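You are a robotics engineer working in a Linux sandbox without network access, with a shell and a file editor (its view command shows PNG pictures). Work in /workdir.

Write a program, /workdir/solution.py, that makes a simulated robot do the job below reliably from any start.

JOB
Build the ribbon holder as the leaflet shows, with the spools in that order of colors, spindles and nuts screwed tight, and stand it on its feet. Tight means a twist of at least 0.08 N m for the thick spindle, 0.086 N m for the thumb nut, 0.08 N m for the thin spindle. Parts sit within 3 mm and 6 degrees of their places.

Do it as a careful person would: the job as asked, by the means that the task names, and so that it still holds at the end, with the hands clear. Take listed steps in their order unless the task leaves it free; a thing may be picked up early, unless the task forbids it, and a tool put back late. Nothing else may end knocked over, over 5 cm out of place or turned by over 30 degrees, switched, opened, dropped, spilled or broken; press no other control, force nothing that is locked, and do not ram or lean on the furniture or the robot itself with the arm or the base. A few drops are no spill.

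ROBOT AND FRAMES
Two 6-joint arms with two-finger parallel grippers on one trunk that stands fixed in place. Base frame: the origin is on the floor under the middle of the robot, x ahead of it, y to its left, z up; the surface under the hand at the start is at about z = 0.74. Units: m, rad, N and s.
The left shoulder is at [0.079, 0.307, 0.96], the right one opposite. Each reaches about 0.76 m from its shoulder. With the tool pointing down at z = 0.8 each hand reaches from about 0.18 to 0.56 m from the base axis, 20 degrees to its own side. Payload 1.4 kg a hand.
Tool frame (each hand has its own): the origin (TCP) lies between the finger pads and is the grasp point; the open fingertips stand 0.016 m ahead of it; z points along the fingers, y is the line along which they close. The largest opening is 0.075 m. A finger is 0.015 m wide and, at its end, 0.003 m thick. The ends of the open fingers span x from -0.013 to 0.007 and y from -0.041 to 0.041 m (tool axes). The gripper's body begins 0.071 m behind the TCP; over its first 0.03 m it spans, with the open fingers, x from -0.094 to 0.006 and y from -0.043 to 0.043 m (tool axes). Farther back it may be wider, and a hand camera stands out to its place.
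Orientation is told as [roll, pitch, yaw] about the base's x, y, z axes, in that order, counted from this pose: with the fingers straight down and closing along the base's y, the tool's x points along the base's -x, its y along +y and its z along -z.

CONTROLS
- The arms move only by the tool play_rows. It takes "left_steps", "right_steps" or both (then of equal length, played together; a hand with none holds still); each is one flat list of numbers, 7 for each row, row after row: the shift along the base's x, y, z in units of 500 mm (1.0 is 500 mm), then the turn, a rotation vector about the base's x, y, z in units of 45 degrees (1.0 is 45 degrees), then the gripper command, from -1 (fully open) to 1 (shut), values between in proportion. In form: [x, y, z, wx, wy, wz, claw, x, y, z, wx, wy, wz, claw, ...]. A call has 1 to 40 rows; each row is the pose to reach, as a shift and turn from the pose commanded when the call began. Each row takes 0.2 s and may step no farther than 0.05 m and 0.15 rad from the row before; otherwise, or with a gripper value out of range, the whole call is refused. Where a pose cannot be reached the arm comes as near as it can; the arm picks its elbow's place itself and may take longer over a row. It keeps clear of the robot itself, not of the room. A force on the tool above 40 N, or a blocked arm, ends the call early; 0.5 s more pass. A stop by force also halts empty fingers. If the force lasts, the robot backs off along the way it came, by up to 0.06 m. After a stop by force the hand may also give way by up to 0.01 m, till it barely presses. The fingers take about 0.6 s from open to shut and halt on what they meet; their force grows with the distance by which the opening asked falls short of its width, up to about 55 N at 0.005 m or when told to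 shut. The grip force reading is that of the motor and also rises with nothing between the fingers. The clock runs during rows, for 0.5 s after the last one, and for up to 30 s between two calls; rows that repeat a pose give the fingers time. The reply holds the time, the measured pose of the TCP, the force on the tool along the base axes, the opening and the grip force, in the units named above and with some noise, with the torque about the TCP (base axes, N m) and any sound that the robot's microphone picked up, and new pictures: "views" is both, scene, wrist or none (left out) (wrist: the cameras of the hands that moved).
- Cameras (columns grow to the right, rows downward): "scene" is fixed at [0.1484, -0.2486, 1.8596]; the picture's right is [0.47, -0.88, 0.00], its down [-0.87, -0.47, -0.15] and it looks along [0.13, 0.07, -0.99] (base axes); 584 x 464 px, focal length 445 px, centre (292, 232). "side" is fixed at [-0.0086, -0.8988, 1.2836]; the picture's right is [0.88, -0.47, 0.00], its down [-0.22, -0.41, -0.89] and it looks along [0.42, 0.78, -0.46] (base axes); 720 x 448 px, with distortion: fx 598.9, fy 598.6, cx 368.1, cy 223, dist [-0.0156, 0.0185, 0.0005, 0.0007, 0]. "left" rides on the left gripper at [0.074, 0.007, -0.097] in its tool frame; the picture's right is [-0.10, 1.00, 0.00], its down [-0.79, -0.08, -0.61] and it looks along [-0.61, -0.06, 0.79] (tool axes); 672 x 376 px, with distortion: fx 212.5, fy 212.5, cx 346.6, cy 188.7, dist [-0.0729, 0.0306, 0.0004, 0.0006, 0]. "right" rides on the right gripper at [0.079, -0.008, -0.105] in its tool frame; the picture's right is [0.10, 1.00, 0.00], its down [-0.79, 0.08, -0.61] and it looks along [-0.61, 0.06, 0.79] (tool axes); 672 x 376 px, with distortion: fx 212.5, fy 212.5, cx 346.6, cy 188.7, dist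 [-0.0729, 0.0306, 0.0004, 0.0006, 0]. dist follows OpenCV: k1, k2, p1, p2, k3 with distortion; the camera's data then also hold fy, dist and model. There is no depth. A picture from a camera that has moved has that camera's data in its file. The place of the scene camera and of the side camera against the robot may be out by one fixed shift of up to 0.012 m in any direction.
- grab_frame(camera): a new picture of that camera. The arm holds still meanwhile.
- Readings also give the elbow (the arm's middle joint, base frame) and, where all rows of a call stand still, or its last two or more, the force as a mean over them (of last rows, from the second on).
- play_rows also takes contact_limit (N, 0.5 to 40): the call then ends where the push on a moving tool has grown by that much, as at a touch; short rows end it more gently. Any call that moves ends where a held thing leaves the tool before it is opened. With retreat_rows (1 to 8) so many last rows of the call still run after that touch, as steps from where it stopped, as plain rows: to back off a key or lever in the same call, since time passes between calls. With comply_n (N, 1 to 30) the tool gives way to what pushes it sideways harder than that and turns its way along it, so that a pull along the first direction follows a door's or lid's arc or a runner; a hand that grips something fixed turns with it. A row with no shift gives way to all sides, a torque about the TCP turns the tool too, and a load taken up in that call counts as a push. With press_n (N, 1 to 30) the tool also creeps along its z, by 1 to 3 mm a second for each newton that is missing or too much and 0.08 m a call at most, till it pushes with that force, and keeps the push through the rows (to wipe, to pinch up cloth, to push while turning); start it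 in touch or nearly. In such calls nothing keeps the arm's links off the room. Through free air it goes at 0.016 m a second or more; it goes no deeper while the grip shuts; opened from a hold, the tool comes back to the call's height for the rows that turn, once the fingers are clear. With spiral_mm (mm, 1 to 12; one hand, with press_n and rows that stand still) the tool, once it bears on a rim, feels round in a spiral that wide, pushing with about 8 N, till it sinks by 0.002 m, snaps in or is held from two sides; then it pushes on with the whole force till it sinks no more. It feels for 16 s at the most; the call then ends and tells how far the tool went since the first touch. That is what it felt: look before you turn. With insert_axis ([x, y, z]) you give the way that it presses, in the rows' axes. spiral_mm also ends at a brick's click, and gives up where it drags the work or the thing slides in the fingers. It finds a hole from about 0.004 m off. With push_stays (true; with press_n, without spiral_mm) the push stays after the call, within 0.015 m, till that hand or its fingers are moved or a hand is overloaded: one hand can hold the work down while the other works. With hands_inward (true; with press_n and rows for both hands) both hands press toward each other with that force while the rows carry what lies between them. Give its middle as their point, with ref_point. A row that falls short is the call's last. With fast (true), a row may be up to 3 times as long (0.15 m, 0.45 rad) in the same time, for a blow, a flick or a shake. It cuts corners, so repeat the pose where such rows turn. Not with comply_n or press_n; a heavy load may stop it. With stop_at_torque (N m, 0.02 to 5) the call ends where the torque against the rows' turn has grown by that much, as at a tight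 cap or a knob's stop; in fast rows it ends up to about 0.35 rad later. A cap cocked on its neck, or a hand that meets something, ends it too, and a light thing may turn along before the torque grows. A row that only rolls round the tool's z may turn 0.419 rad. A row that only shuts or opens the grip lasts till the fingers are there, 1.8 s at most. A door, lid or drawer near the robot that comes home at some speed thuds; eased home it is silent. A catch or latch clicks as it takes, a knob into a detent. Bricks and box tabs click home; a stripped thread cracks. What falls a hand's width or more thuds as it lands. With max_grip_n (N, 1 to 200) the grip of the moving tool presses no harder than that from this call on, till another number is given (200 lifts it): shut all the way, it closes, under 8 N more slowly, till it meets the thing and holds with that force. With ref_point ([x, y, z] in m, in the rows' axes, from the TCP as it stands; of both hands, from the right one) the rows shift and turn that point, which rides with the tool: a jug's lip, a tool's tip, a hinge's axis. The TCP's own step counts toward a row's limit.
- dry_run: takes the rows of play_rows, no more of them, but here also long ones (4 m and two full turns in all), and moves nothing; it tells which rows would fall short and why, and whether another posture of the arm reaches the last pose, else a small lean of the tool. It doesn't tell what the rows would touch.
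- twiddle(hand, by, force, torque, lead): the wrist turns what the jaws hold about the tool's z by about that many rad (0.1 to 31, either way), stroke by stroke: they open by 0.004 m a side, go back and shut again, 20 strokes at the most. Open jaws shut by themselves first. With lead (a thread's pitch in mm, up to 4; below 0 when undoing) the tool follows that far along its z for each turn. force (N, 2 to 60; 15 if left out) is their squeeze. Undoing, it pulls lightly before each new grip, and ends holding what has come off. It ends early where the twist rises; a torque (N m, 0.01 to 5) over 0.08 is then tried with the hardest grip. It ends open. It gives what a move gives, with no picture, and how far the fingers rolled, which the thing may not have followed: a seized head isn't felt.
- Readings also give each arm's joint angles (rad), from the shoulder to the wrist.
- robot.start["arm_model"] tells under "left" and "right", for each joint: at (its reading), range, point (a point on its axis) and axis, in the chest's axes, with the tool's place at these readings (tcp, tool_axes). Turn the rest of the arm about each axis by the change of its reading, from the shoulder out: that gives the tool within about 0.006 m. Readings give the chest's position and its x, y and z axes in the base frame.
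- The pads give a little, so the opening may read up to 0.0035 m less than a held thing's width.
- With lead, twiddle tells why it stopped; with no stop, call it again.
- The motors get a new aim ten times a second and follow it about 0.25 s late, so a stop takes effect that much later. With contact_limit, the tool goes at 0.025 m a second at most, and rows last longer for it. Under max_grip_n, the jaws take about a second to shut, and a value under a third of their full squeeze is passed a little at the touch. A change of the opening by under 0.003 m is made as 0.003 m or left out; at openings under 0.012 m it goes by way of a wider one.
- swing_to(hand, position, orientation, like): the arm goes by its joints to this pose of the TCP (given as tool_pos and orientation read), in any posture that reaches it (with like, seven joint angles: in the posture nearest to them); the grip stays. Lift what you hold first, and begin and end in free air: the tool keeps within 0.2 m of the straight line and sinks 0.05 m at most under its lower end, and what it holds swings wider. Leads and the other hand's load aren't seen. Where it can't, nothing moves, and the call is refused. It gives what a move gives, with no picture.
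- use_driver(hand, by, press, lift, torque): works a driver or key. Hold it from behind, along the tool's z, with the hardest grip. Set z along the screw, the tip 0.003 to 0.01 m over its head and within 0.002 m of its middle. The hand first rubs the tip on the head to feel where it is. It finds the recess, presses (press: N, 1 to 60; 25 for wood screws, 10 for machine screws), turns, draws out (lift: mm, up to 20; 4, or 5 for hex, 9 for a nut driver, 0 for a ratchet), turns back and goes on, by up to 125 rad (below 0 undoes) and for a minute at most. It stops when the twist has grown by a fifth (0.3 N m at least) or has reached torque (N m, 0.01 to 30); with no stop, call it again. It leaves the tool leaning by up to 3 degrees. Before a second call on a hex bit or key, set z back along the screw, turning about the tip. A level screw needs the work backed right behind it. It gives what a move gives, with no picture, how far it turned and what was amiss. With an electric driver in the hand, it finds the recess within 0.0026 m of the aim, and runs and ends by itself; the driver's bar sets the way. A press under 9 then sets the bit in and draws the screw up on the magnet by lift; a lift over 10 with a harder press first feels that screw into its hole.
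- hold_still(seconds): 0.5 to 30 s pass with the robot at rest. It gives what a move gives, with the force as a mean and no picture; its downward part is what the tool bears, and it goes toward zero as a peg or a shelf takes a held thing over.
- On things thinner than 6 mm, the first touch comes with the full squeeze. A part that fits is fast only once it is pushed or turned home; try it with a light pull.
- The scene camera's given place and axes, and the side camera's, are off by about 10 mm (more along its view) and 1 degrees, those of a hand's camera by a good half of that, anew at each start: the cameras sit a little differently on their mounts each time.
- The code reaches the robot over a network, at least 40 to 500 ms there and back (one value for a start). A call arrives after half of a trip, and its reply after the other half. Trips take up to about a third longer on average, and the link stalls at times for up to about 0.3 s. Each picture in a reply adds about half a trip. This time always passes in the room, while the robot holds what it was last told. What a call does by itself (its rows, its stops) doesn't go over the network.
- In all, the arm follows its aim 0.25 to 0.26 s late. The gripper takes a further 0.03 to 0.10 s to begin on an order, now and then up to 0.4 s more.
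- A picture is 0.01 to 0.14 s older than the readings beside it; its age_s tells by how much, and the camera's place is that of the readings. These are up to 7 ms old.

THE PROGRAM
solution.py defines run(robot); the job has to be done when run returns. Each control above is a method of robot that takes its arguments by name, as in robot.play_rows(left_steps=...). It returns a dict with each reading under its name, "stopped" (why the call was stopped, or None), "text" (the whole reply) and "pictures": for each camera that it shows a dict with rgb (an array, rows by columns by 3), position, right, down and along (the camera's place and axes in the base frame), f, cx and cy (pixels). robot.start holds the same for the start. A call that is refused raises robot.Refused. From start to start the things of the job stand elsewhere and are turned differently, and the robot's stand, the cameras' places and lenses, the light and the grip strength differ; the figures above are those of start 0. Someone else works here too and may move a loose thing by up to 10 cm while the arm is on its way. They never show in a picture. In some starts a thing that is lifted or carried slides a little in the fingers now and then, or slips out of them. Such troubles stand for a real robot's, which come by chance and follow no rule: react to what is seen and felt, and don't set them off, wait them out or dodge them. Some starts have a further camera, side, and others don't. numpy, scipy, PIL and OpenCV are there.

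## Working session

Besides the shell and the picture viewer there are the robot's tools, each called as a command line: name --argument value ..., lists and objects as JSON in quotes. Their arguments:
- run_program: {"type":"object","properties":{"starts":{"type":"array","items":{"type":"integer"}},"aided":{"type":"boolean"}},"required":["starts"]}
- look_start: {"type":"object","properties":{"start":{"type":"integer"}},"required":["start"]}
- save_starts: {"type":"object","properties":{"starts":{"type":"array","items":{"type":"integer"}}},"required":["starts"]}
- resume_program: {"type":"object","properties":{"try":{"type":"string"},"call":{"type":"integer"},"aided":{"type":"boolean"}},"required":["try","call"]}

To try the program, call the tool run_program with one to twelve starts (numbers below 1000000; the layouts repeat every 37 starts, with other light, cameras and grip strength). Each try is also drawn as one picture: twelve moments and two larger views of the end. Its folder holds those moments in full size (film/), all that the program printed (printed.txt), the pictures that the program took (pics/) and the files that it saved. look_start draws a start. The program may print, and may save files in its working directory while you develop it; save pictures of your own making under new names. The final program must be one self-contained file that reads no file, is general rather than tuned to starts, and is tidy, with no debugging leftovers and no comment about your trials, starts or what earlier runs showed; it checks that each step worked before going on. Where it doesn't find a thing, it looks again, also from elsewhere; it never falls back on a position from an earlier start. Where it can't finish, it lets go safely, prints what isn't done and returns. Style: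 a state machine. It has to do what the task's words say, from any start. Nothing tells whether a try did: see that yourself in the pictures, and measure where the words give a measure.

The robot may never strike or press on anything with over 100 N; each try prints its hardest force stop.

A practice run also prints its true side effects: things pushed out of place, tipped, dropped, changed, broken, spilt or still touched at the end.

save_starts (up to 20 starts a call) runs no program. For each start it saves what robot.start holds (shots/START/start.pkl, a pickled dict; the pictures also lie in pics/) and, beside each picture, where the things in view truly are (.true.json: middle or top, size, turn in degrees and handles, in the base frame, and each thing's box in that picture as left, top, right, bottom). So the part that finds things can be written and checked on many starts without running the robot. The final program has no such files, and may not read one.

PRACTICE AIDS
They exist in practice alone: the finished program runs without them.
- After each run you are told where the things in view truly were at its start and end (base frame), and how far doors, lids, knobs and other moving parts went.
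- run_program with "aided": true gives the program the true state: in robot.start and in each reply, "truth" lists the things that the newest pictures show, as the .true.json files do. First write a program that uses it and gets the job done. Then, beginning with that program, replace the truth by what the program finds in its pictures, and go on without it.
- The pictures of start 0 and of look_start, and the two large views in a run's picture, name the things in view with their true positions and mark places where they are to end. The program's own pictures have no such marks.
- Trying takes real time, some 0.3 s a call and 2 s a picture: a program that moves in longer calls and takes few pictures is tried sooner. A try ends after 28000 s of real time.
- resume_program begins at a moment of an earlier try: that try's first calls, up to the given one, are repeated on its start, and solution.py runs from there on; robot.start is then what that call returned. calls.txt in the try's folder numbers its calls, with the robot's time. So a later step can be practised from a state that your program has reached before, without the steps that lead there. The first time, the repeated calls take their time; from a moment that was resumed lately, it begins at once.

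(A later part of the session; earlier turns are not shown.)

```bash
cd /workdir; cat src/p2_arm.py src/p3_shapes.py
```

```text
# ---------------------------------------------------------------------------
# Arms
# ---------------------------------------------------------------------------

WIDEST = 0.075
# Per joint: the size of a shake that frees it, and how far it trails a steady motion.
FRICTION = np.array([0.007, 0.028, -0.018, 0.016, 0.012, 0.012])
LAG = np.array([0.005, 0.023, 0.014, 0.011, 0.01, 0.01])
RESTING = np.array([0.0, 0.0, 1.5, 1.3, 0.0, 0.0])


class Link:
    """The robot, with its newest readings."""

    def __init__(self, robot):
        self.robot = robot
        self.reply = robot.start

    def call(self, name, **arguments):
        try:
            reply = getattr(self.robot, name)(**arguments)
        except self.robot.Refused as refusal:
            raise Trouble(f"{name} was refused: {refusal}") from refusal
        if "left_tool_pos" in reply:
            self.reply = reply
        return reply


class Arm:
    """One arm: its calibration, and moves to true poses.

    Rows count from the pose last commanded, which the readings don't give;
    `aim` is the running estimate of it. Friction holds the joints short of
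    the aim, so exact moves end in a fading shake that frees them.
    """

    def __init__(self, link, hand):
        self.link, self.hand = link, hand
        self.aim = read_pose(link.reply, hand)
        self.aim_known = False
        self.claw = -1.0
        self.errors = np.zeros((3, 6))
        picture = link.reply["pictures"][hand]
        axes = np.column_stack([picture["right"], picture["down"], picture["along"]])
        camera = Pose(picture["position"], Rotation.from_matrix(axes).as_matrix())
        self.given_mount = self.mount = self.aim.inverse() @ camera
        self.load = self.held = self.origin = None

    def reading(self, name):
        return np.array(self.link.reply[f"{self.hand}_{name}"])

    @property
    def opening(self):
        return float(self.reading("gripper_width"))

    @property
    def joints(self):
        return inverse(self.hand, read_pose(self.link.reply, self.hand))

    @property
    def aimed_joints(self):
        return inverse(self.hand, self.aim)

    @property
    def pose(self):
        return self.true_pose(self.joints)

    def true_pose(self, joints):
        return forward(self.hand, joints + joint_errors(self.errors, joints))

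    def solve(self, pose):
        """The joint readings at which the tool truly has this pose."""
        true = inverse(self.hand, pose)
        joints = true - self.errors[0]
        for _ in range(2):
            joints = true - joint_errors(self.errors, joints)
        return joints

    def steps(self, poses):
        """The rows, as the robot takes them, that lead through some readings of the pose."""
        steps, turned = [], np.zeros(3)
        for pose in poses:
            shortest = turn_vector(pose.R @ self.aim.R.T)
            turned = min(shortest, shortest - 2 * math.pi * unit(shortest),
                         key=lambda vector: np.linalg.norm(vector - turned))
            steps += [*(pose.p - self.aim.p) / 0.5, *turned / (math.pi / 4), self.claw]
        return {self.hand + "_steps": [float(step) for step in steps]}

    def play(self, rows, **options):
        """Plays joint vectors as one call; returns why it stopped, if it did."""
        poses = [forward(self.hand, joints) for joints in rows]
        reply = self.link.call("play_rows", **self.steps(poses), **options)
        self.aim = poses[-1]
        if reply["stopped"] or "out of reach" in reply["text"]:
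            self.lose_aim()
        return reply["stopped"]

    def is_allowed(self, joints):
        """Asks the robot whether it would take a posture that is near its own body."""
        halfway = forward(self.hand, (0.5 * joints[0], 0.5, 1.5, 1.14, 0, joints[5] / 2))
        steps = self.steps([halfway, forward(self.hand, joints)])
        return "last pose" not in self.link.call("dry_run", **steps)["text"]

    def lose_aim(self):
        self.aim, self.aim_known = read_pose(self.link.reply, self.hand), False

    def playable(self, rows, step=0.048):
        """Whether each row is near enough to the one before it."""
        points, axes = chain(self.hand, rows)
        moved = np.linalg.norm(np.diff(points[-1], axis=0), axis=1)
        traces = np.einsum("nij,nij->n", axes[1:], axes[:-1])
        return moved.max() < step and traces.min() > 1 + 2 * math.cos(0.145)

    def rows_to(self, start, goal, step=0.04):
        """Joint vectors from start to goal, spaced within the limits of a row."""
        for count in itertools.count(1):
            rows = np.linspace(start, goal, count + 1)
            if self.playable(rows, step):
                return list(rows[1:])

    def follow(self, stations, step=0.04):
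        """Goes through free air by way of these joint vectors."""
        rows = []
        for start, goal in zip([self.aimed_joints, *stations], stations):
            rows += self.rows_to(start, goal, step)
        for first in range(0, len(rows), 22):
            stopped = self.play(rows[first:first + 22])
            if stopped:
                raise Trouble(f"the {self.hand} arm was stopped: {stopped}")

    def shake(self, path, fading=10, free=True, **options):
        """Follows joint vectors with a shake that fades out at the last of them.

        Where the hand ends `free` of contact, its readings correct the aim.
        """
        middles = np.array([self.aimed_joints, *path, *[path[-1]] * (fading + 1)])
        sizes = np.array([0, 1.3, *[2.5] * (len(path) - 1), *np.linspace(2.5, 0.8, fading), 0])
        signs = (-1.0) ** np.arange(len(sizes))
        for most in np.arange(2.5, 0, -0.1):
            rows = middles + np.outer(np.minimum(sizes, most) * signs, FRICTION)
            if self.playable(rows):
                break
        rows = rows[1:]
        for first in range(0, len(rows), 40):
            stopped = self.play(rows[first:first + 40], **options)
            if stopped:
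                raise Trouble(f"the {self.hand} arm was stopped: {stopped}")
        if free:
            reached = read_pose(self.link.reply, self.hand)
            trust = np.clip(np.linalg.norm(reached.p - self.aim.p) / 0.005, 0.35, 1.0)
            self.aim = self.aim.toward(reached, trust if self.aim_known else 1.0)
            self.aim_known = True

    def line(self, goal, step):
        """Joint vectors along the straight way from the pose aimed at to another."""
        start = self.true_pose(self.aimed_joints)
        length = max(np.linalg.norm(goal.p - start.p),
                     0.15 * np.linalg.norm(turn_vector(goal.R @ start.R.T)))
        count = max(1, math.ceil(length / step))
        return [self.solve(start.toward(goal, part / count)) for part in range(1, count + 1)]

    def slide(self, goal, step=0.005, **options):
        """Goes straight to a pose, shaking on the way so as to keep to the line."""
        self.shake(self.line(goal, step), **options)

    def relax(self):
        """Stops pressing on anything."""
        self.slide(self.pose, 0.008, fading=3, free=False)

    def settle(self, goal, within=0.0015):
        """Comes to rest at a pose close by, in free air."""
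        for _ in range(3):
            self.slide(goal, 0.01)
            if span(self.pose.p - goal.p) < within:
                return

    def sweep(self, poses, **options):
        """Moves steadily through poses, with each joint led by what it would trail.

        A stop on torque takes its axis from a call's first row, so the way to
        the first pose is then a call of its own.
        """
        rows = np.array([self.solve(pose) for pose in poses])
        led = rows + LAG * np.tanh(np.gradient(rows, axis=0) / 0.002)
        start = self.rows_to(self.aimed_joints, led[0])
        if "stop_at_torque" in options:
            return self.play(start) or self.play([*led[1:], rows[-1]], **options)
        return self.play([*start, *led[1:], rows[-1]], **options)

    def look(self):
        """The picture of the last call, if it took one, or else a new one."""
        pictures = self.link.reply.get("pictures") or {}
        if self.hand not in pictures:
            pictures = self.link.call("grab_frame", camera=self.hand)["pictures"]
        return View(self, pictures[self.hand])

    def set_opening(self, opening, **options):
        self.claw = float(np.clip(1 - 2 * opening / WIDEST, -1, 1))
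        self.play([self.aimed_joints], **options)

    def grip(self, thing, force):
        """Shuts the fingers on a thing and checks that it is between them."""
        self.set_opening(0.0, max_grip_n=force)
        for _ in range(2):
            if self.opening > thing.width + 0.002:
                self.play([self.aimed_joints] * 3)
        if not self.holds(thing):
            raise Trouble(f"the fingers missed the {thing.name}")

    def holds(self, thing):
        return self.claw > 0.99 and thing.width - 0.0045 < self.opening < thing.width + 0.003

    def take_up(self, thing, held):
        self.load, self.held, self.origin, self.aim_known = thing, held, self.pose, False

    def let_go(self, room):
        """Opens the fingers by some room on each side of the load."""
        thing, self.load = self.load, None
        thing.pose, self.aim_known = self.pose @ self.held, False
        self.set_opening(thing.width + 2 * room)

# ---------------------------------------------------------------------------
# Shapes of the parts and of the hand
# ---------------------------------------------------------------------------


def circle(radius, height, centre=(0, 0), count=32, brighter=0):
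    """Edge samples round a level circle: point, tangent, and whether it is signed.

    `brighter` is 1 where the outside is whiter, -1 the inside, 0 if unknown.
    """
    angles = np.arange(count) * 2 * math.pi / count
    out = np.column_stack([np.cos(angles), np.sin(angles), np.zeros(count)])
    return np.column_stack([radius * out + (*centre, height),
                            np.cross(UP, out) * (brighter or 1), np.full(count, abs(brighter))])


def segment(start, end, spacing=0.004):
    start, end = np.asarray(start, float), np.asarray(end, float)
    count = max(1, round(np.linalg.norm(end - start) / spacing))
    points = start + (np.arange(count)[:, None] + 0.5) / count * (end - start)
    return np.column_stack([points, np.tile(unit(end - start), (count, 1)), np.zeros(count)])


class Solid:
    """The convex hull of some points, for tests of distance and of sight."""

    def __init__(self, corners):
        self.corners = np.array(corners, float)
        self.hull = ConvexHull(self.corners)
        planes = np.unique(self.hull.equations.round(6), axis=0)
        self.normals, self.offsets = planes[:, :3], planes[:, 3]
        self.middle = self.corners.mean(0)
        self.reach = np.linalg.norm(self.corners - self.middle, axis=1).max()

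    @functools.lru_cache(maxsize=64)
    def skin(self, spacing):
        """Points spread over the surface, the corners among them."""
        shares = np.linspace(0, 1, 2 + int(4 * self.reach / spacing))
        mixes = np.array([(a, b, 1 - a - b) for a in shares for b in shares if a + b < 1.001])
        points = (mixes @ self.corners[self.hull.simplices]).reshape(-1, 3)
        kept = np.unique((points / spacing).round(), axis=0, return_index=True)[1]
        return np.vstack([self.corners, points[kept]])

    def distance(self, points):
        return (points @ self.normals.T + self.offsets).max(-1)

    def hides(self, eye, points, grown):
        """Which lines of sight from the eye pass through the solid."""
        at_eye = self.normals @ eye + self.offsets - grown
        at_point = points @ self.normals.T + self.offsets - grown
        crossing = at_eye / (at_eye - at_point + 1e-12)
        enters = np.where(at_eye > 0, np.where(at_point > 0, 2, crossing), 0).max(-1)
        leaves = np.where((at_eye <= 0) & (at_point > 0), crossing, 1).min(-1)
        return enters < leaves

    def edges(self, eye):
        return np.zeros((0, 7))


def box(low, high):
    return Solid(list(itertools.product(*zip(low, high))))


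class Cylinder(Solid):
    """Stands along z; `rims` are the heights at which an end's edge shows."""

    def __init__(self, radius, low, high, centre=(0, 0), rims=()):
        super().__init__(np.vstack([circle(radius, z, centre, 20)[:, :3] for z in (low, high)]))
        self.radius, self.low, self.high = radius, low, high
        self.centre, self.rims = np.array(centre, float), rims

    def edges(self, eye):
        away = eye[:2] - self.centre
        half = math.acos(min(1.0, self.radius / (span(away) + 1e-9)))
        lines = [circle(self.radius, z, self.centre, 8 + int(1500 * self.radius)) for z in self.rims]
        for side in (-1, 1) if half else ():
            x, y = self.centre + self.radius * heading(bearing(away) + side * half)[:2]
            lines.append(segment((x, y, self.low + 0.002), (x, y, self.high - 0.002)))
        return np.vstack(lines + [super().edges(eye)])


class Plate(Solid):
    """A flat piece with a convex outline, which runs counterclockwise."""

    def __init__(self, outline, low, high):
        super().__init__([(x, y, z) for x, y in outline for z in (low, high)])
        self.outline, self.low, self.high = np.array(outline), low, high

    def edges(self, eye):
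        """The outline as the eye sees it."""
        lines = []
        near, far = (self.high, self.low) if eye[2] > self.low else (self.low, self.high)
        for start, end in zip(self.outline, np.roll(self.outline, -1, axis=0)):
            along, to_eye = end - start, eye[:2] - start
            side_shows = along[0] * to_eye[1] < along[1] * to_eye[0]
            for z in (near, far) if side_shows else (near,):
                lines.append(segment((*start, z), (*end, z), 0.005))
        return np.vstack(lines)


class Thing:
    """Something in the room: solids and face markings in its own frame.

    A part also has the `width` at which it is gripped, and a round one the
    level `tips` down to which the fingers reach along its side.
    """

    def __init__(self, name, solids, marks=(), pose=None):
        self.name, self.solids, self.pose = name, list(solids), pose
        self.marks = np.vstack([np.zeros((0, 7)), *marks])
        self.plain_solids = []

    @property
    def all_solids(self):
        return self.solids + self.plain_solids

    def edges(self, eye):
        """Edge samples that the thing itself doesn't hide from an eye in its frame."""
        edges = np.vstack([self.marks] + [solid.edges(eye) for solid in self.solids])
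        for solid in self.solids:
            edges = edges[~solid.hides(eye, edges[:, :3], -0.0005)]
        for solid in self.plain_solids:
            edges = edges[~solid.hides(eye, edges[:, :3], 0.0015)]
        return edges


TABLE, BOARD = 0.74, 0.749
PANEL, BODY, STUD = 0.012, 0.104, 0.024
HOLE = {"thick": (0.008, -0.04), "thin": (0.008, 0.04), "rail": (-0.03, 0.0)}
ROD_RADIUS = {"thick": 0.011, "thin": 0.007, "rail": 0.007}
ROD_FOOT = {"thick": (0.005, 0.01), "thin": (0.003, 0.01), "rail": (0.004, 0.0105)}
NUT_RADIUS, NUT_HEIGHT = 0.014, 0.016
# Radii of the bore, the inner and outer edge of the coloured ring and the rim; height.
BROAD, NARROW = (0.012, 0.0164, 0.0248, 0.028, 0.033), (0.008, 0.0124, 0.0218, 0.025, 0.02)
# Each ribbon's colour as a share of the spool's white, and its spool's size.
SPOOLS = {
    "pink": ((1.01, 0.73, 0.89), NARROW), "orange": ((0.94, 0.56, 0.29), NARROW),
    "teal": ((0.28, 0.66, 0.71), NARROW), "blue": ((0.29, 0.43, 0.76), NARROW),
    "purple": ((0.49, 0.36, 0.68), NARROW), "red": ((0.75, 0.29, 0.29), BROAD),
    "yellow": ((1.0, 0.9, 0.37), BROAD), "green": ((0.34, 0.58, 0.39), BROAD),
}
NUTS = ("nut 1", "nut 2")
HOLDER = "threaded panel"
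LOOSE = (*SPOOLS, *NUTS)


def make_spool(name, size, pose=None):
    """The frame's origin is the middle of the upper face."""
    _, inner, outer, rim, height = size
    spool = Thing(name, [Solid(Cylinder(rim, -height, 0).corners)],
                  [circle(inner, 0, brighter=-1), circle(outer, 0, brighter=1)], pose)
    spool.size, spool.height = size, height
    spool.width, spool.tips = 2 * rim, max(-0.018, 0.006 - height)
    return spool


def make_nut(name, pose=None):
    """The frame's origin is the middle of the upper face."""
    head = Cylinder(NUT_RADIUS - 0.0002, -0.008, 0, rims=(0,))
    nut = Thing(name, [head, Solid(Cylinder(0.008, -NUT_HEIGHT, -0.008).corners)],
                [circle(0.003, 0, count=12, brighter=1)], pose)
    nut.height, nut.width, nut.tips = NUT_HEIGHT, 2 * NUT_RADIUS, -0.0105
    return nut


def panel_outline():
    """The straight edge, the foot, is at x = -0.045."""
    half = [(-0.045, -0.088)] + [
        (0.02 + 0.025 * math.sin(a), -0.0535 - 0.025 * math.cos(a))
        for a in np.linspace(0.15, math.pi / 2, 6)]
    return half + [(x, -y) for x, y in reversed(half)]


def make_panel(name, pose=None):
    """The frame's origin is the middle of the face with the holes in view."""
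    radii = {"thick": 0.0035, "thin": 0.0035, "rail": 0.0042}
    if name == HOLDER:
        radii.update(thick=0.008, thin=0.006)
    marks = [circle(radius, z, HOLE[hole], 12) for hole, radius in radii.items() for z in (0, -PANEL)]
    panel = Thing(name, [Plate(panel_outline(), -PANEL, 0)], marks, pose)
    panel.width, panel.handles = PANEL, {}
    return panel


def rod_solids(name, centre=(0, 0)):
    """A spindle or the rail, standing on the lower end of its body; the edges are chamfered."""
    shoulder = BODY - 0.0015
    radius, tip = (0.0037, BODY + 0.0095) if name == "rail" else (0.003, BODY + STUD - 0.0007)
    return [Cylinder(ROD_RADIUS[name], 0, shoulder, centre, rims=(0.0005, shoulder)),
            Cylinder(radius, BODY, tip, centre, rims=(tip,))]


def make_rod(name, pose=None):
    radius, length = ROD_FOOT[name]
    rod = Thing(name, rod_solids(name), pose=pose)
    rod.plain_solids.append(Cylinder(radius, -length, -0.002))
    rod.width, rod.tips = 2 * ROD_RADIUS[name], BODY - 0.02
    return rod


# A finger's corners, with y counted outward from its inner face.
FINGER = np.array([(0.007, 0, 0.016), (0.007, 0.003, 0.016), (-0.013, 0, 0.016),
                   (-0.013, 0.003, 0.016), (0.006, 0, -0.071), (0.006, 0.018, -0.06),
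                   (-0.09, 0, -0.06), (-0.09, 0.018, -0.06), (-0.09, 0, -0.071)])
FINGERS = {side: Solid(FINGER * (1, side, 1)) for side in (-1, 1)}
PALM = box((-0.094, -0.045, -0.101), (0.006, 0.045, -0.069))
```

```bash
cd /workdir; cat src/p4_vision.py src/p6_scene.py
```

```text
# ---------------------------------------------------------------------------
# Vision
# ---------------------------------------------------------------------------


# A thing lies level, or leans on one of the board's edges.
LEANS = ((0, 0, 0), (0, 0.33, 0), (0, -0.33, 0), (0.33, 0, 0), (-0.33, 0, 0))


def sample(image, pixels):
    """Interpolates an image at an array of pixel positions."""
    flat = pixels.reshape(-1, 2).astype(np.float32)
    padded = np.pad(flat, ((0, -len(flat) % 256 or 256), (0, 0))).reshape(-1, 256, 2)
    values = cv2.remap(image, padded, None, cv2.INTER_LINEAR, borderMode=cv2.BORDER_REPLICATE)
    return values.reshape(-1, *image.shape[2:])[:len(flat)].reshape(
        pixels.shape[:-1] + image.shape[2:])


class View:
    """A picture of a hand's camera, with the state of the arm that took it."""

    def __init__(self, arm, picture):
        self.arm, self.joints, self.opening = arm, arm.joints, arm.opening
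        self.rgb = np.ascontiguousarray(picture["rgb"], np.uint8)
        self.focal = np.array([picture["f"], picture.get("fy", picture["f"])])
        self.centre = np.array([picture["cx"], picture["cy"]])
        self.distortion = picture.get("dist", np.zeros(5))
        self.marks = {}
        self.place()

    def place(self):
        """Puts the camera where the arm's calibration now has it."""
        self.tool = self.arm.true_pose(self.joints)
        self.camera = self.tool @ self.arm.mount

    def project(self, points):
        local = (points - self.camera.p) @ self.camera.R
        depth = np.maximum(local[..., 2], 0.2 * np.abs(local[..., :2]).max(-1) + 1e-6)
        x, y = local[..., 0] / depth, local[..., 1] / depth
        k1, k2, p1, p2, k3 = self.distortion
        r2 = x * x + y * y
        gain = 1 + r2 * (k1 + r2 * (k2 + r2 * k3))
        return self.centre + self.focal * np.stack([
            x * gain + 2 * p1 * x * y + p2 * (r2 + 2 * x * x),
            y * gain + 2 * p2 * x * y + p1 * (r2 + 2 * y * y)], -1)

    def rays(self, pixels):
        """Directions of pixels in the camera's frame."""
        matrix = np.diag([*self.focal, 1.0])
        matrix[:2, 2] = self.centre
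        flat = cv2.undistortPoints(np.array(pixels, float).reshape(-1, 1, 2), matrix,
                                   np.array(self.distortion))[:, 0]
        return unit(np.column_stack([flat, np.ones(len(flat))]))

    def hand_solids(self):
        return [(self.tool, PALM)] + [
            (self.tool.shifted(side * self.opening / 2 * self.tool.R[:, 1]), finger)
            for side, finger in FINGERS.items()]

    def shows(self, points, others=()):
        """Which points are in the picture and not behind the hand or other things."""
        pixels = self.project(points)
        seen = ((pixels > 4) & (pixels < np.array(self.rgb.shape[1::-1]) - 5)).all(-1)
        screens = [(pose, solid, 0.002) for pose, solid in self.hand_solids()]
        screens += [(thing.pose, solid, 0.001) for thing in others for solid in thing.all_solids]
        for pose, solid, grown in screens:
            local = pose.inverse()
            seen &= ~solid.hides(local(self.camera.p), local(points), grown)
        return seen

    def outline(self, thing, pose, others=()):
        """Visible edge samples of a thing: points, normals in the picture, signedness."""
        edges = thing.edges(pose.inverse()(self.camera.p))
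        edges = edges[self.shows(pose(edges[:, :3]), others)]
        points = pose(edges[:, :3])
        along = unit(self.project(points + 1e-4 * edges[:, 3:6] @ pose.R.T) - self.project(points))
        return points, along[:, ::-1] * (-1, 1), edges[:, 6] > 0

    @functools.lru_cache(maxsize=4)
    def smooth(self):
        return cv2.GaussianBlur(self.rgb.astype(np.float32), (0, 0), 0.6)

    @functools.lru_cache(maxsize=4)
    def grain(self):
        """Per pixel, the doubled direction of the edge there; short where it is faint."""
        image = np.sqrt(cv2.GaussianBlur(self.rgb.astype(np.float32), (0, 0), 1.1) + 4)
        dx, dy = (cv2.Sobel(image, -1, *order, scale=1 / 8) for order in ((1, 0), (0, 1)))
        xx, yy, xy = (dx * dx).sum(2), (dy * dy).sum(2), (dx * dy).sum(2)
        return np.dstack([xx - yy, 2 * xy]) / (xx + yy + 0.25 ** 2)[..., None]

    def warmth(self, others=()):
        """Per pixel, how much more red than blue there is; NaN where the table is hidden."""
        image = np.log(self.smooth() + 8)
        warmth = image[..., 0] - image[..., 2]
        hidden = np.pad(np.zeros(np.array(warmth.shape) - 2, np.uint8), 1, constant_values=1)
        screens = [(thing.pose, solid) for thing in others for solid in thing.all_solids]
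        for pose, solid in self.hand_solids() + screens:
            corners = pose(solid.corners)
            if ((corners - self.camera.p) @ self.camera.axis).max() > 0:
                hull = cv2.convexHull(self.project(corners).round().astype(np.int32))
                cv2.fillConvexPoly(hidden, hull, 1)
        hidden = cv2.dilate(hidden, np.ones((7, 7), np.uint8)) > 0
        return np.where(hidden, np.nan, warmth - np.percentile(warmth[~hidden], 35))

    def edge_offsets(self, pixels, normals, signed, reach):
        """How far along its normal the edge nearest each pixel lies, and how strong it is."""
        steps = np.arange(-round(2 * reach) - 2, round(2 * reach) + 3) / 2
        line = pixels[:, None] + steps[:, None] * normals[:, None]
        along = (normals[:, ::-1] * (-1, 1))[:, None]
        profile = sum(sample(self.smooth(), line + k * along) for k in (-1, 0, 1)) / 3
        whiteness = profile.min(2)
        slope = np.where(signed[:, None], 1.7 * (whiteness[:, 2:] - whiteness[:, :-2]),
                         np.linalg.norm(profile[:, 2:] - profile[:, :-2], axis=2))
        before, middle, after = slope[:, :-2], slope[:, 1:-1], slope[:, 2:]
        peaks = np.where((middle >= before) & (middle > after), middle.clip(0), 0)
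        best = (np.sqrt(peaks) * np.exp(-0.5 * (steps[2:-2] / reach) ** 2)).argmax(1)
        at = np.arange(len(best)), best
        bend = np.maximum(2 * middle[at] - before[at] - after[at], 1e-6)
        return steps[2:-2][best] + np.clip(0.25 * (after[at] - before[at]) / bend, -0.5, 0.5), peaks[at]

    def flatten(self, height, radius, cell):
        """The level plane at a height as seen from above: its points and their colours."""
        ticks = np.arange(-radius, radius, cell)
        x, y = np.meshgrid(ticks + self.camera.p[0], ticks + self.camera.p[1])
        points = np.dstack([x, y, np.full_like(x, height)])
        return points, sample(self.smooth(), self.project(points))


def nudged(pose, step, axes):
    """A pose after a small shift and turn, both given in some axes."""
    return Pose(pose.p + axes @ step[:3], turn(axes @ step[3:]) @ pose.R)


def fit(thing, views, start, spread, others=(), axes=np.eye(3), reaches=(3, 2, 1.5, 1.5)):
    """Lays a thing's edges on those of the pictures.

    `spread` is how far its pose may be from `start`: three shifts and three
    turns in `axes`. Returns the pose, the share of its visible edges that
    were met, and their number.
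    """
    step, spread = np.zeros(6), np.array(spread, float) + 1e-7
    for reach in reaches:
        pose = nudged(start, step, axes)
        slopes, offsets, weights = [np.zeros((0, 6))], [], []
        for view in views:
            points, normals, signed = view.outline(thing, pose, others)
            if not len(points):
                continue
            pixels = view.project(points)
            offset, strength = view.edge_offsets(pixels, normals, signed, reach)
            moves = [np.broadcast_to(axis, points.shape) for axis in axes.T]
            moves += [np.cross(axis, points - pose.p) for axis in axes.T]
            moved = view.project(points + 1e-5 * np.array(moves))
            slopes.append(((moved - pixels) * normals).sum(2).T / 1e-5)
            offsets += list(offset)
            weights += list(strength ** 2 / (strength ** 2 + 6.0 ** 2))
        if len(offsets) < 12:
            return start, 0.0, len(offsets)
        slopes, offsets, weights = np.vstack(slopes), np.array(offsets), np.array(weights)
        change = np.zeros(6)
        for scale in (1.5, 0.8, 0.4, 0.25, 0.25):
            trust = weights / (1 + ((offsets - slopes @ change) / (scale * reach)) ** 2)
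            change = np.linalg.solve(
                slopes.T @ (slopes * trust[:, None]) + np.diag(spread ** -2),
                slopes.T @ (trust * offsets) - step / spread ** 2)
        step = step + change
    met = (np.abs(offsets - slopes @ change) < 0.8) & (weights > 0.4)
    return nudged(start, step, axes), float(met.mean()), len(met)


def search(thing, views, starts, shifts, others=()):
    """The pose, among shifts of some poses, at which a thing's edges match best."""
    best = (-1.0, starts[0])
    for start in starts:
        total, count = np.zeros(len(shifts)), 0
        for view in views:
            points, normals, _ = view.outline(thing, start, others)
            every = max(1, len(points) // 60)
            points, (nx, ny) = points[::every], normals[::every].T
            doubled = np.column_stack([nx * nx - ny * ny, 2 * nx * ny])
            for first in range(0, len(shifts), 2000) if len(points) else ():
                pixels = view.project(shifts[first:first + 2000, None] + points)
                total[first:first + 2000] += (sample(view.grain(), pixels) * doubled).sum((1, 2))
            count += len(points)
        score = total.max() / (count + 10)
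        if score > best[0]:
            best = score, start.shifted(shifts[total.argmax()])
    return best[1], float(best[0])


def grid(cell, *reaches, axes=np.eye(3)):
    """Shifts that fill a box, which reaches so far along each of the axes."""
    ticks = [cell * np.arange(-round(reach / cell), round(reach / cell) + 1)
             for reach in (*reaches, 0, 0)[:3]]
    return np.stack(np.meshgrid(*ticks), -1).reshape(-1, 3) @ axes.T


def ring_colour(view, spool, pose):
    """Name of the ribbon colour on a spool's face, if it is one."""
    bore, inner, outer, _, _ = spool.size
    rings = [pose(circle(radius, 0)[:, :3]) for radius in ((inner + outer) / 2, (bore + inner) / 2)]
    seen = view.shows(rings[0]) & view.shows(rings[1])
    if seen.sum() < 8:
        return None
    colour, white = (np.median(sample(view.smooth(), view.project(ring[seen])), 0) for ring in rings)
    distance = np.linalg.norm(pose.p - view.camera.p)
    misses = {}
    for name, (share, _) in SPOOLS.items():
        # From afar, blur mixes the ribbon's colour and the dark bore into the white.
        for mixed in np.linspace(0, min(0.85, 1.8 * distance), 7):
            ratio = np.log(np.array(share) / (1 - mixed + mixed * np.array(share)))
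            miss = np.log((colour + 1) / (white + 1)) - ratio
            misses[name, mixed] = np.linalg.norm(miss - 0.6 * miss.mean()) / np.linalg.norm(ratio)
    name, mixed = min(misses, key=misses.get)
    return name if misses[name, mixed] < 0.33 else None


def fit_spool(view, spool, start, others=()):
    """A spool's pose from the rings on its face in one picture, with the share met."""
    scale = view.focal[0] / np.linalg.norm(start.p - view.camera.p)
    reaches = [max(1.2, scale * reach) for reach in (0.003, 0.002, 0.0015, 0.001)]
    pose, met, count = fit(spool, [view], start, (0.03,) * 3 + (0.3, 0.3, 0), others,
                           start.R, reaches)
    return pose, met * min(1.0, count / 36)


def spot_spools(view):
    """The spools that a picture shows lying about: colour -> pose of the upper face."""
    cell = 0.0015
    points, colours = view.flatten(BOARD + 0.025, 0.42, cell)
    whiteness = np.log(colours.min(2) + 15)
    radii = cell * np.hypot(*np.meshgrid(np.arange(-22, 23), np.arange(-22, 23)))
    match = 0
    for size, scale in itertools.product((NARROW, BROAD), (0.88, 1.0, 1.13)):
        bore, inner, outer, rim = scale * np.array(size[:4])
        white = ((radii > bore) & (radii < inner)) | ((radii > outer) & (radii < rim))
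        face = cv2.GaussianBlur(white.astype(np.float32), (0, 0), 0.9)
        mask = ((radii > bore + 0.8 * cell) & (radii < rim - cell / 2)).astype(np.float32)
        face = (face - face[mask > 0].mean()) * mask
        mean, square = (cv2.filter2D(x, -1, mask / mask.sum()) for x in (whiteness, whiteness ** 2))
        spread = np.sqrt(np.maximum(square - mean ** 2, 0) + 0.04 ** 2)
        match = np.maximum(match, cv2.filter2D(whiteness, -1, face) / spread
                           / np.linalg.norm(face) / math.sqrt(mask.sum()))
    peaks = (match > 0.3) & (match == cv2.dilate(match, np.ones((21, 21), np.uint8)))
    places = points[peaks][np.argsort(-match[peaks])]
    found = {}
    for place in places[view.shows(places)][:30]:
        best, level = (0.7, None, None), {}
        for tilt, size in itertools.product(LEANS, (NARROW, BROAD)):
            if any(tilt) and (best[1] or level[size] < 0.25):
                continue
            spool = make_spool("spool", size)
            sight = place - view.camera.p
            start = Pose(view.camera.p + sight * (BOARD + size[4] - view.camera.p[2]) / sight[2],
                         turn(tilt))
            pose, met = fit_spool(view, spool, start)
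            level.setdefault(size, met)
            name = ring_colour(view, spool, pose) if met > best[0] else None
            if name and SPOOLS[name][1] is size and abs(pose.p[2] - start.p[2]) < 0.05:
                best = met, name, pose
        if best[1] and best[1] not in found:
            found[best[1]] = best[2]
    return found


MAP_CELL = 0.003
MAP = np.stack(np.meshgrid(np.arange(0.12, 0.85, MAP_CELL), np.arange(-0.78, 0.7, MAP_CELL),
                           indexing="ij"), -1)


def warmth_map(views, heights, others=()):
    """The warmth of colour that the pictures agree on over the table, at some heights."""
    layers = []
    for view in views:
        warmth = view.warmth(others)
        for height in heights:
            points = np.dstack([MAP, np.full(MAP.shape[:2], height)])
            near = np.linalg.norm(points - view.camera.p, axis=2) < 0.6
            layers.append(np.where(near, sample(warmth, view.project(points)), np.nan))
    layers = np.sort(layers, axis=0)
    counts = np.isfinite(layers).sum(0)
    return np.nan_to_num(np.take_along_axis(layers, (0.4 * counts).astype(int)[None], 0)[0])


def footprints(warmth, solids, height, yaws, rim=0.012):
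    """Where a map is warm within a cut through some solids and not around it.

    Yields level poses with their contrast, the best first.
    """
    middle = np.mean([solid.middle for solid in solids], 0) * (1, 1, 0)
    reach = max(span(solid.middle - middle) + solid.reach for solid in solids) + rim
    offsets = grid(MAP_CELL, reach, reach)
    side = round(math.sqrt(len(offsets)))
    contrasts = []
    for yaw in yaws:
        points = offsets @ about(2, yaw) + middle + height * UP
        gaps = np.min([solid.distance(points) for solid in solids], 0).reshape(side, side).T
        inside, around = gaps < 0, (gaps > MAP_CELL) & (gaps < MAP_CELL + rim)
        contrasts.append(cv2.filter2D(warmth, -1, inside / inside.sum() - around / around.sum()))
    best, turns = np.max(contrasts, 0), np.argmax(contrasts, 0)
    peaks = best == cv2.dilate(best, np.ones((15, 15), np.uint8))
    for at in sorted(zip(*np.nonzero(peaks & (best > 0.05))), key=lambda at: -best[at]):
        axes = about(2, yaws[turns[at]])
        yield Pose(np.append(MAP[at], 0) - axes @ middle, axes), float(best[at])

# ---------------------------------------------------------------------------
# The scene, and ways through it
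# ---------------------------------------------------------------------------

BOARD_HALF = np.array([0.19, 0.44])
RACK_X, RACK_Y, RACK_TOP = -0.125, {"thick": -0.26, "thin": -0.31, "rail": -0.36}, 0.014
ROOM = Thing("room", [box((-1, -2, 0), (2, 2, TABLE)), box((-0.3, -0.42, 0), (0.125, 0.42, 0.92)),
                      box((-0.1, -0.06, 0), (0.08, 0.06, 2))], pose=Pose())

# Within this space the robot may refuse a pose, to keep clear of itself.
NEAR_BODY = box((-0.3, -0.55, 0), (0.17, 0.55, 1.04))


def make_board(pose):
    """The board with its two racks and, behind it, the space of the leaflet."""
    outline = [BOARD_HALF * signs for signs in ((-1, -1), (1, -1), (1, 1), (-1, 1))]
    board = Thing("board", [Plate(outline, TABLE - BOARD, 0)], pose=pose)
    board.plain_solids = [
        box((-0.142, -0.385, 0), (-0.108, -0.235, RACK_TOP)),
        box((-0.012, -0.355, 0), (0.022, -0.245, 0.017)),
        Solid([(x, y, z) for y in (-0.5, 0.5)
               for x, z in ((0.205, -0.01), (0.36, 0.25), (0.36, 0.8), (0.6, 0.8), (0.6, -0.01))])]
    return board


def arm_points(arm, joints, opening, laden=True):
    """Centres and radii of spheres that cover a hand, its load and its forearm."""
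    joints = joints + joint_errors(arm.errors, joints)
    (_, elbow, wrist, hub, tcp), axes = chain(arm.hand, joints)
    tool = Pose(tcp, axes)
    skin = [finger.skin(0.008) + (0, side * opening / 2, 0) for side, finger in FINGERS.items()]
    skin.append(PALM.skin(0.014))
    if arm.load and laden:
        skin += [arm.held(solid.skin(0.01)) for solid in arm.load.all_solids]
    camera = arm.mount((0, 0, -0.008))
    groups = [(tool(np.vstack(skin)), 0.0), (tool([camera]), 0.024),
              (tool(np.linspace(camera, (-0.01, 0, -0.12), 4)), 0.015),
              (np.linspace(tool((-0.044, 0, -0.12)), hub, 2), 0.045),
              (np.array([hub, wrist, hub + 0.04 * unit(wrist - elbow)]), 0.05),
              (np.linspace(wrist, elbow, 5), 0.045)]
    return (np.vstack([points for points, _ in groups]),
            np.concatenate([np.full(len(points), radius) for points, radius in groups]))


class Scene:
    """What is known of the things on the table."""

    def __init__(self, arms):
        self.arms, self.things, self.board = arms, {}, None

    @property
    def racks(self):
        return Thing("racks", self.board.plain_solids, pose=self.board.pose)

    def standing(self, *but):
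        """The things that are neither in a hand nor excepted."""
        held = [arm.load for arm in self.arms]
        return [thing for thing in self.things.values() if thing not in but and thing not in held]

    def screens(self, thing):
        """All other things, which may hide one from a camera; the loads are where the hands are."""
        for arm in self.arms:
            if arm.load:
                arm.load.pose = arm.pose @ arm.held
        return [other for other in self.things.values() if other is not thing]

    def clearance(self, arm, joints, opening=None, but=()):
        """The least gap between an arm and anything else, counted up to 0.05 m."""
        opening = arm.opening if opening is None else opening
        points, radii = arm_points(arm, joints, opening, arm.load not in but)
        gap = 0.05
        low, high = points.min(0) - 0.1, points.max(0) + 0.1
        fixtures = [thing for thing in (ROOM, self.board) if thing and thing not in but]
        for thing in fixtures + self.standing(*but):
            local = None
            for solid in thing.all_solids:
                middle = thing.pose(solid.middle)
                if np.linalg.norm(middle - middle.clip(low, high)) < solid.reach:
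                    local = thing.pose.inverse()(points) if local is None else local
                    gap = min(gap, (solid.distance(local) - radii).min())
        for other in self.arms:
            if other not in (arm, *but) and np.linalg.norm(other.pose.p - points[0]) < 0.5:
                theirs, sizes = arm_points(other, other.joints, other.opening)
                mine, theirs = (np.vstack([np.column_stack(both)[:-16:6], np.column_stack(both)[-16:]])
                                for both in ((points, radii), (theirs, sizes)))
                gaps = cdist(mine[:, :3], theirs[:, :3]) - mine[:, 3:] - theirs[:, 3]
                gap = min(gap, gaps.min() - 0.005)
        return float(gap)

    def allows(self, arm, joints):
        points, radii = arm_points(arm, joints, WIDEST, False)
        return (NEAR_BODY.distance(points) > radii).all() or arm.is_allowed(joints)

    def route(self, arm, goal, but=()):
        """Stations of a clear way from where an arm is to some joint readings."""
        start = arm.aimed_joints
        ends = [(forward(arm.hand, end).p, self.clearance(arm, end, but=but)) for end in (start, goal)]

        def risk(first, second):
            """By how much a leg's gaps are less than wanted; near the ends, less is wanted."""
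            shortfall = 0.0
            for joints in arm.rows_to(first, second, 0.02):
                place, gap = forward(arm.hand, joints).p, self.clearance(arm, joints, but=but)
                wanted = min(room - 0.003 + 0.15 * max(0, np.linalg.norm(place - end) - 0.03)
                             for end, room in ends)
                if gap < min(0.007, wanted):
                    return math.inf
                shortfall = max(shortfall, min(0.025, wanted) - gap)
            return shortfall

        def escapes(joints):
            pose = forward(arm.hand, joints)
            raised = [inverse(arm.hand, pose.backed(back).shifted(rise * UP)).clip(LOWEST_JOINTS, HIGHEST_JOINTS)
                      for back, rise in ((0, 0.04), (0, 0.09), (0, 0.15), (0.035, 0.02))]
            drawn_in = [np.array([joints[0], *(q + part * (RESTING - q))[1:4], *joints[4:]])
                        for q, part in ((raised[0], 0.4), (raised[1], 1.0))]
            return [joints, *raised, *drawn_in, drawn_in[1] * (1, 1, 1, 1, 0, 0)]

        nodes = escapes(start) + escapes(goal)[::-1]
        queue, done = [(0.0, [0], True)], set()
        while queue[0][0] < math.inf:
            cost, path, checked = heapq.heappop(queue)
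            if path[-1] in done:
                continue
            if not checked:
                heapq.heappush(queue, (cost + 150 * risk(nodes[path[-2]], nodes[path[-1]]), path, True))
            elif path[-1] == len(nodes) - 1:
                return [nodes[index] for index in path[1:]]
            else:
                done.add(path[-1])
                for index, node in enumerate(nodes):
                    step = np.linalg.norm((node - nodes[path[-1]]) * (1, 1, 1, 0.6, 0.6, 0.3))
                    heapq.heappush(queue, (cost + step + 0.05, path + [index], False))
        raise Trouble(f"there is no clear way for the {arm.hand} arm")

    def travel(self, arm, goal, but=()):
        """Takes an arm through free air to a pose or to joint readings."""
        joints = arm.solve(goal) if isinstance(goal, Pose) else goal
        arm.follow(self.route(arm, joints, but), 0.03 if arm.load else 0.04)

    def view_from(self, arm, goal):
        self.travel(arm, goal)
        arm.shake([arm.aimed_joints], views="wrist")
        return arm.look()

    def park(self, arm):
        parked = RESTING + (0.5 * np.sign(ROOT[arm.hand][1]), 0, 0, 0, 0, 0)
        if np.abs(arm.joints - parked).max() > 0.1:
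            self.travel(arm, parked)

    def make_way(self, arm):
        """Parks the other arm."""
        self.park(self.arms[1 - self.arms.index(arm)])

    def on_board(self, points, margin=0.0):
        return (np.abs(self.board.pose.inverse()(points)[..., :2]) < BOARD_HALF - margin).all()
```

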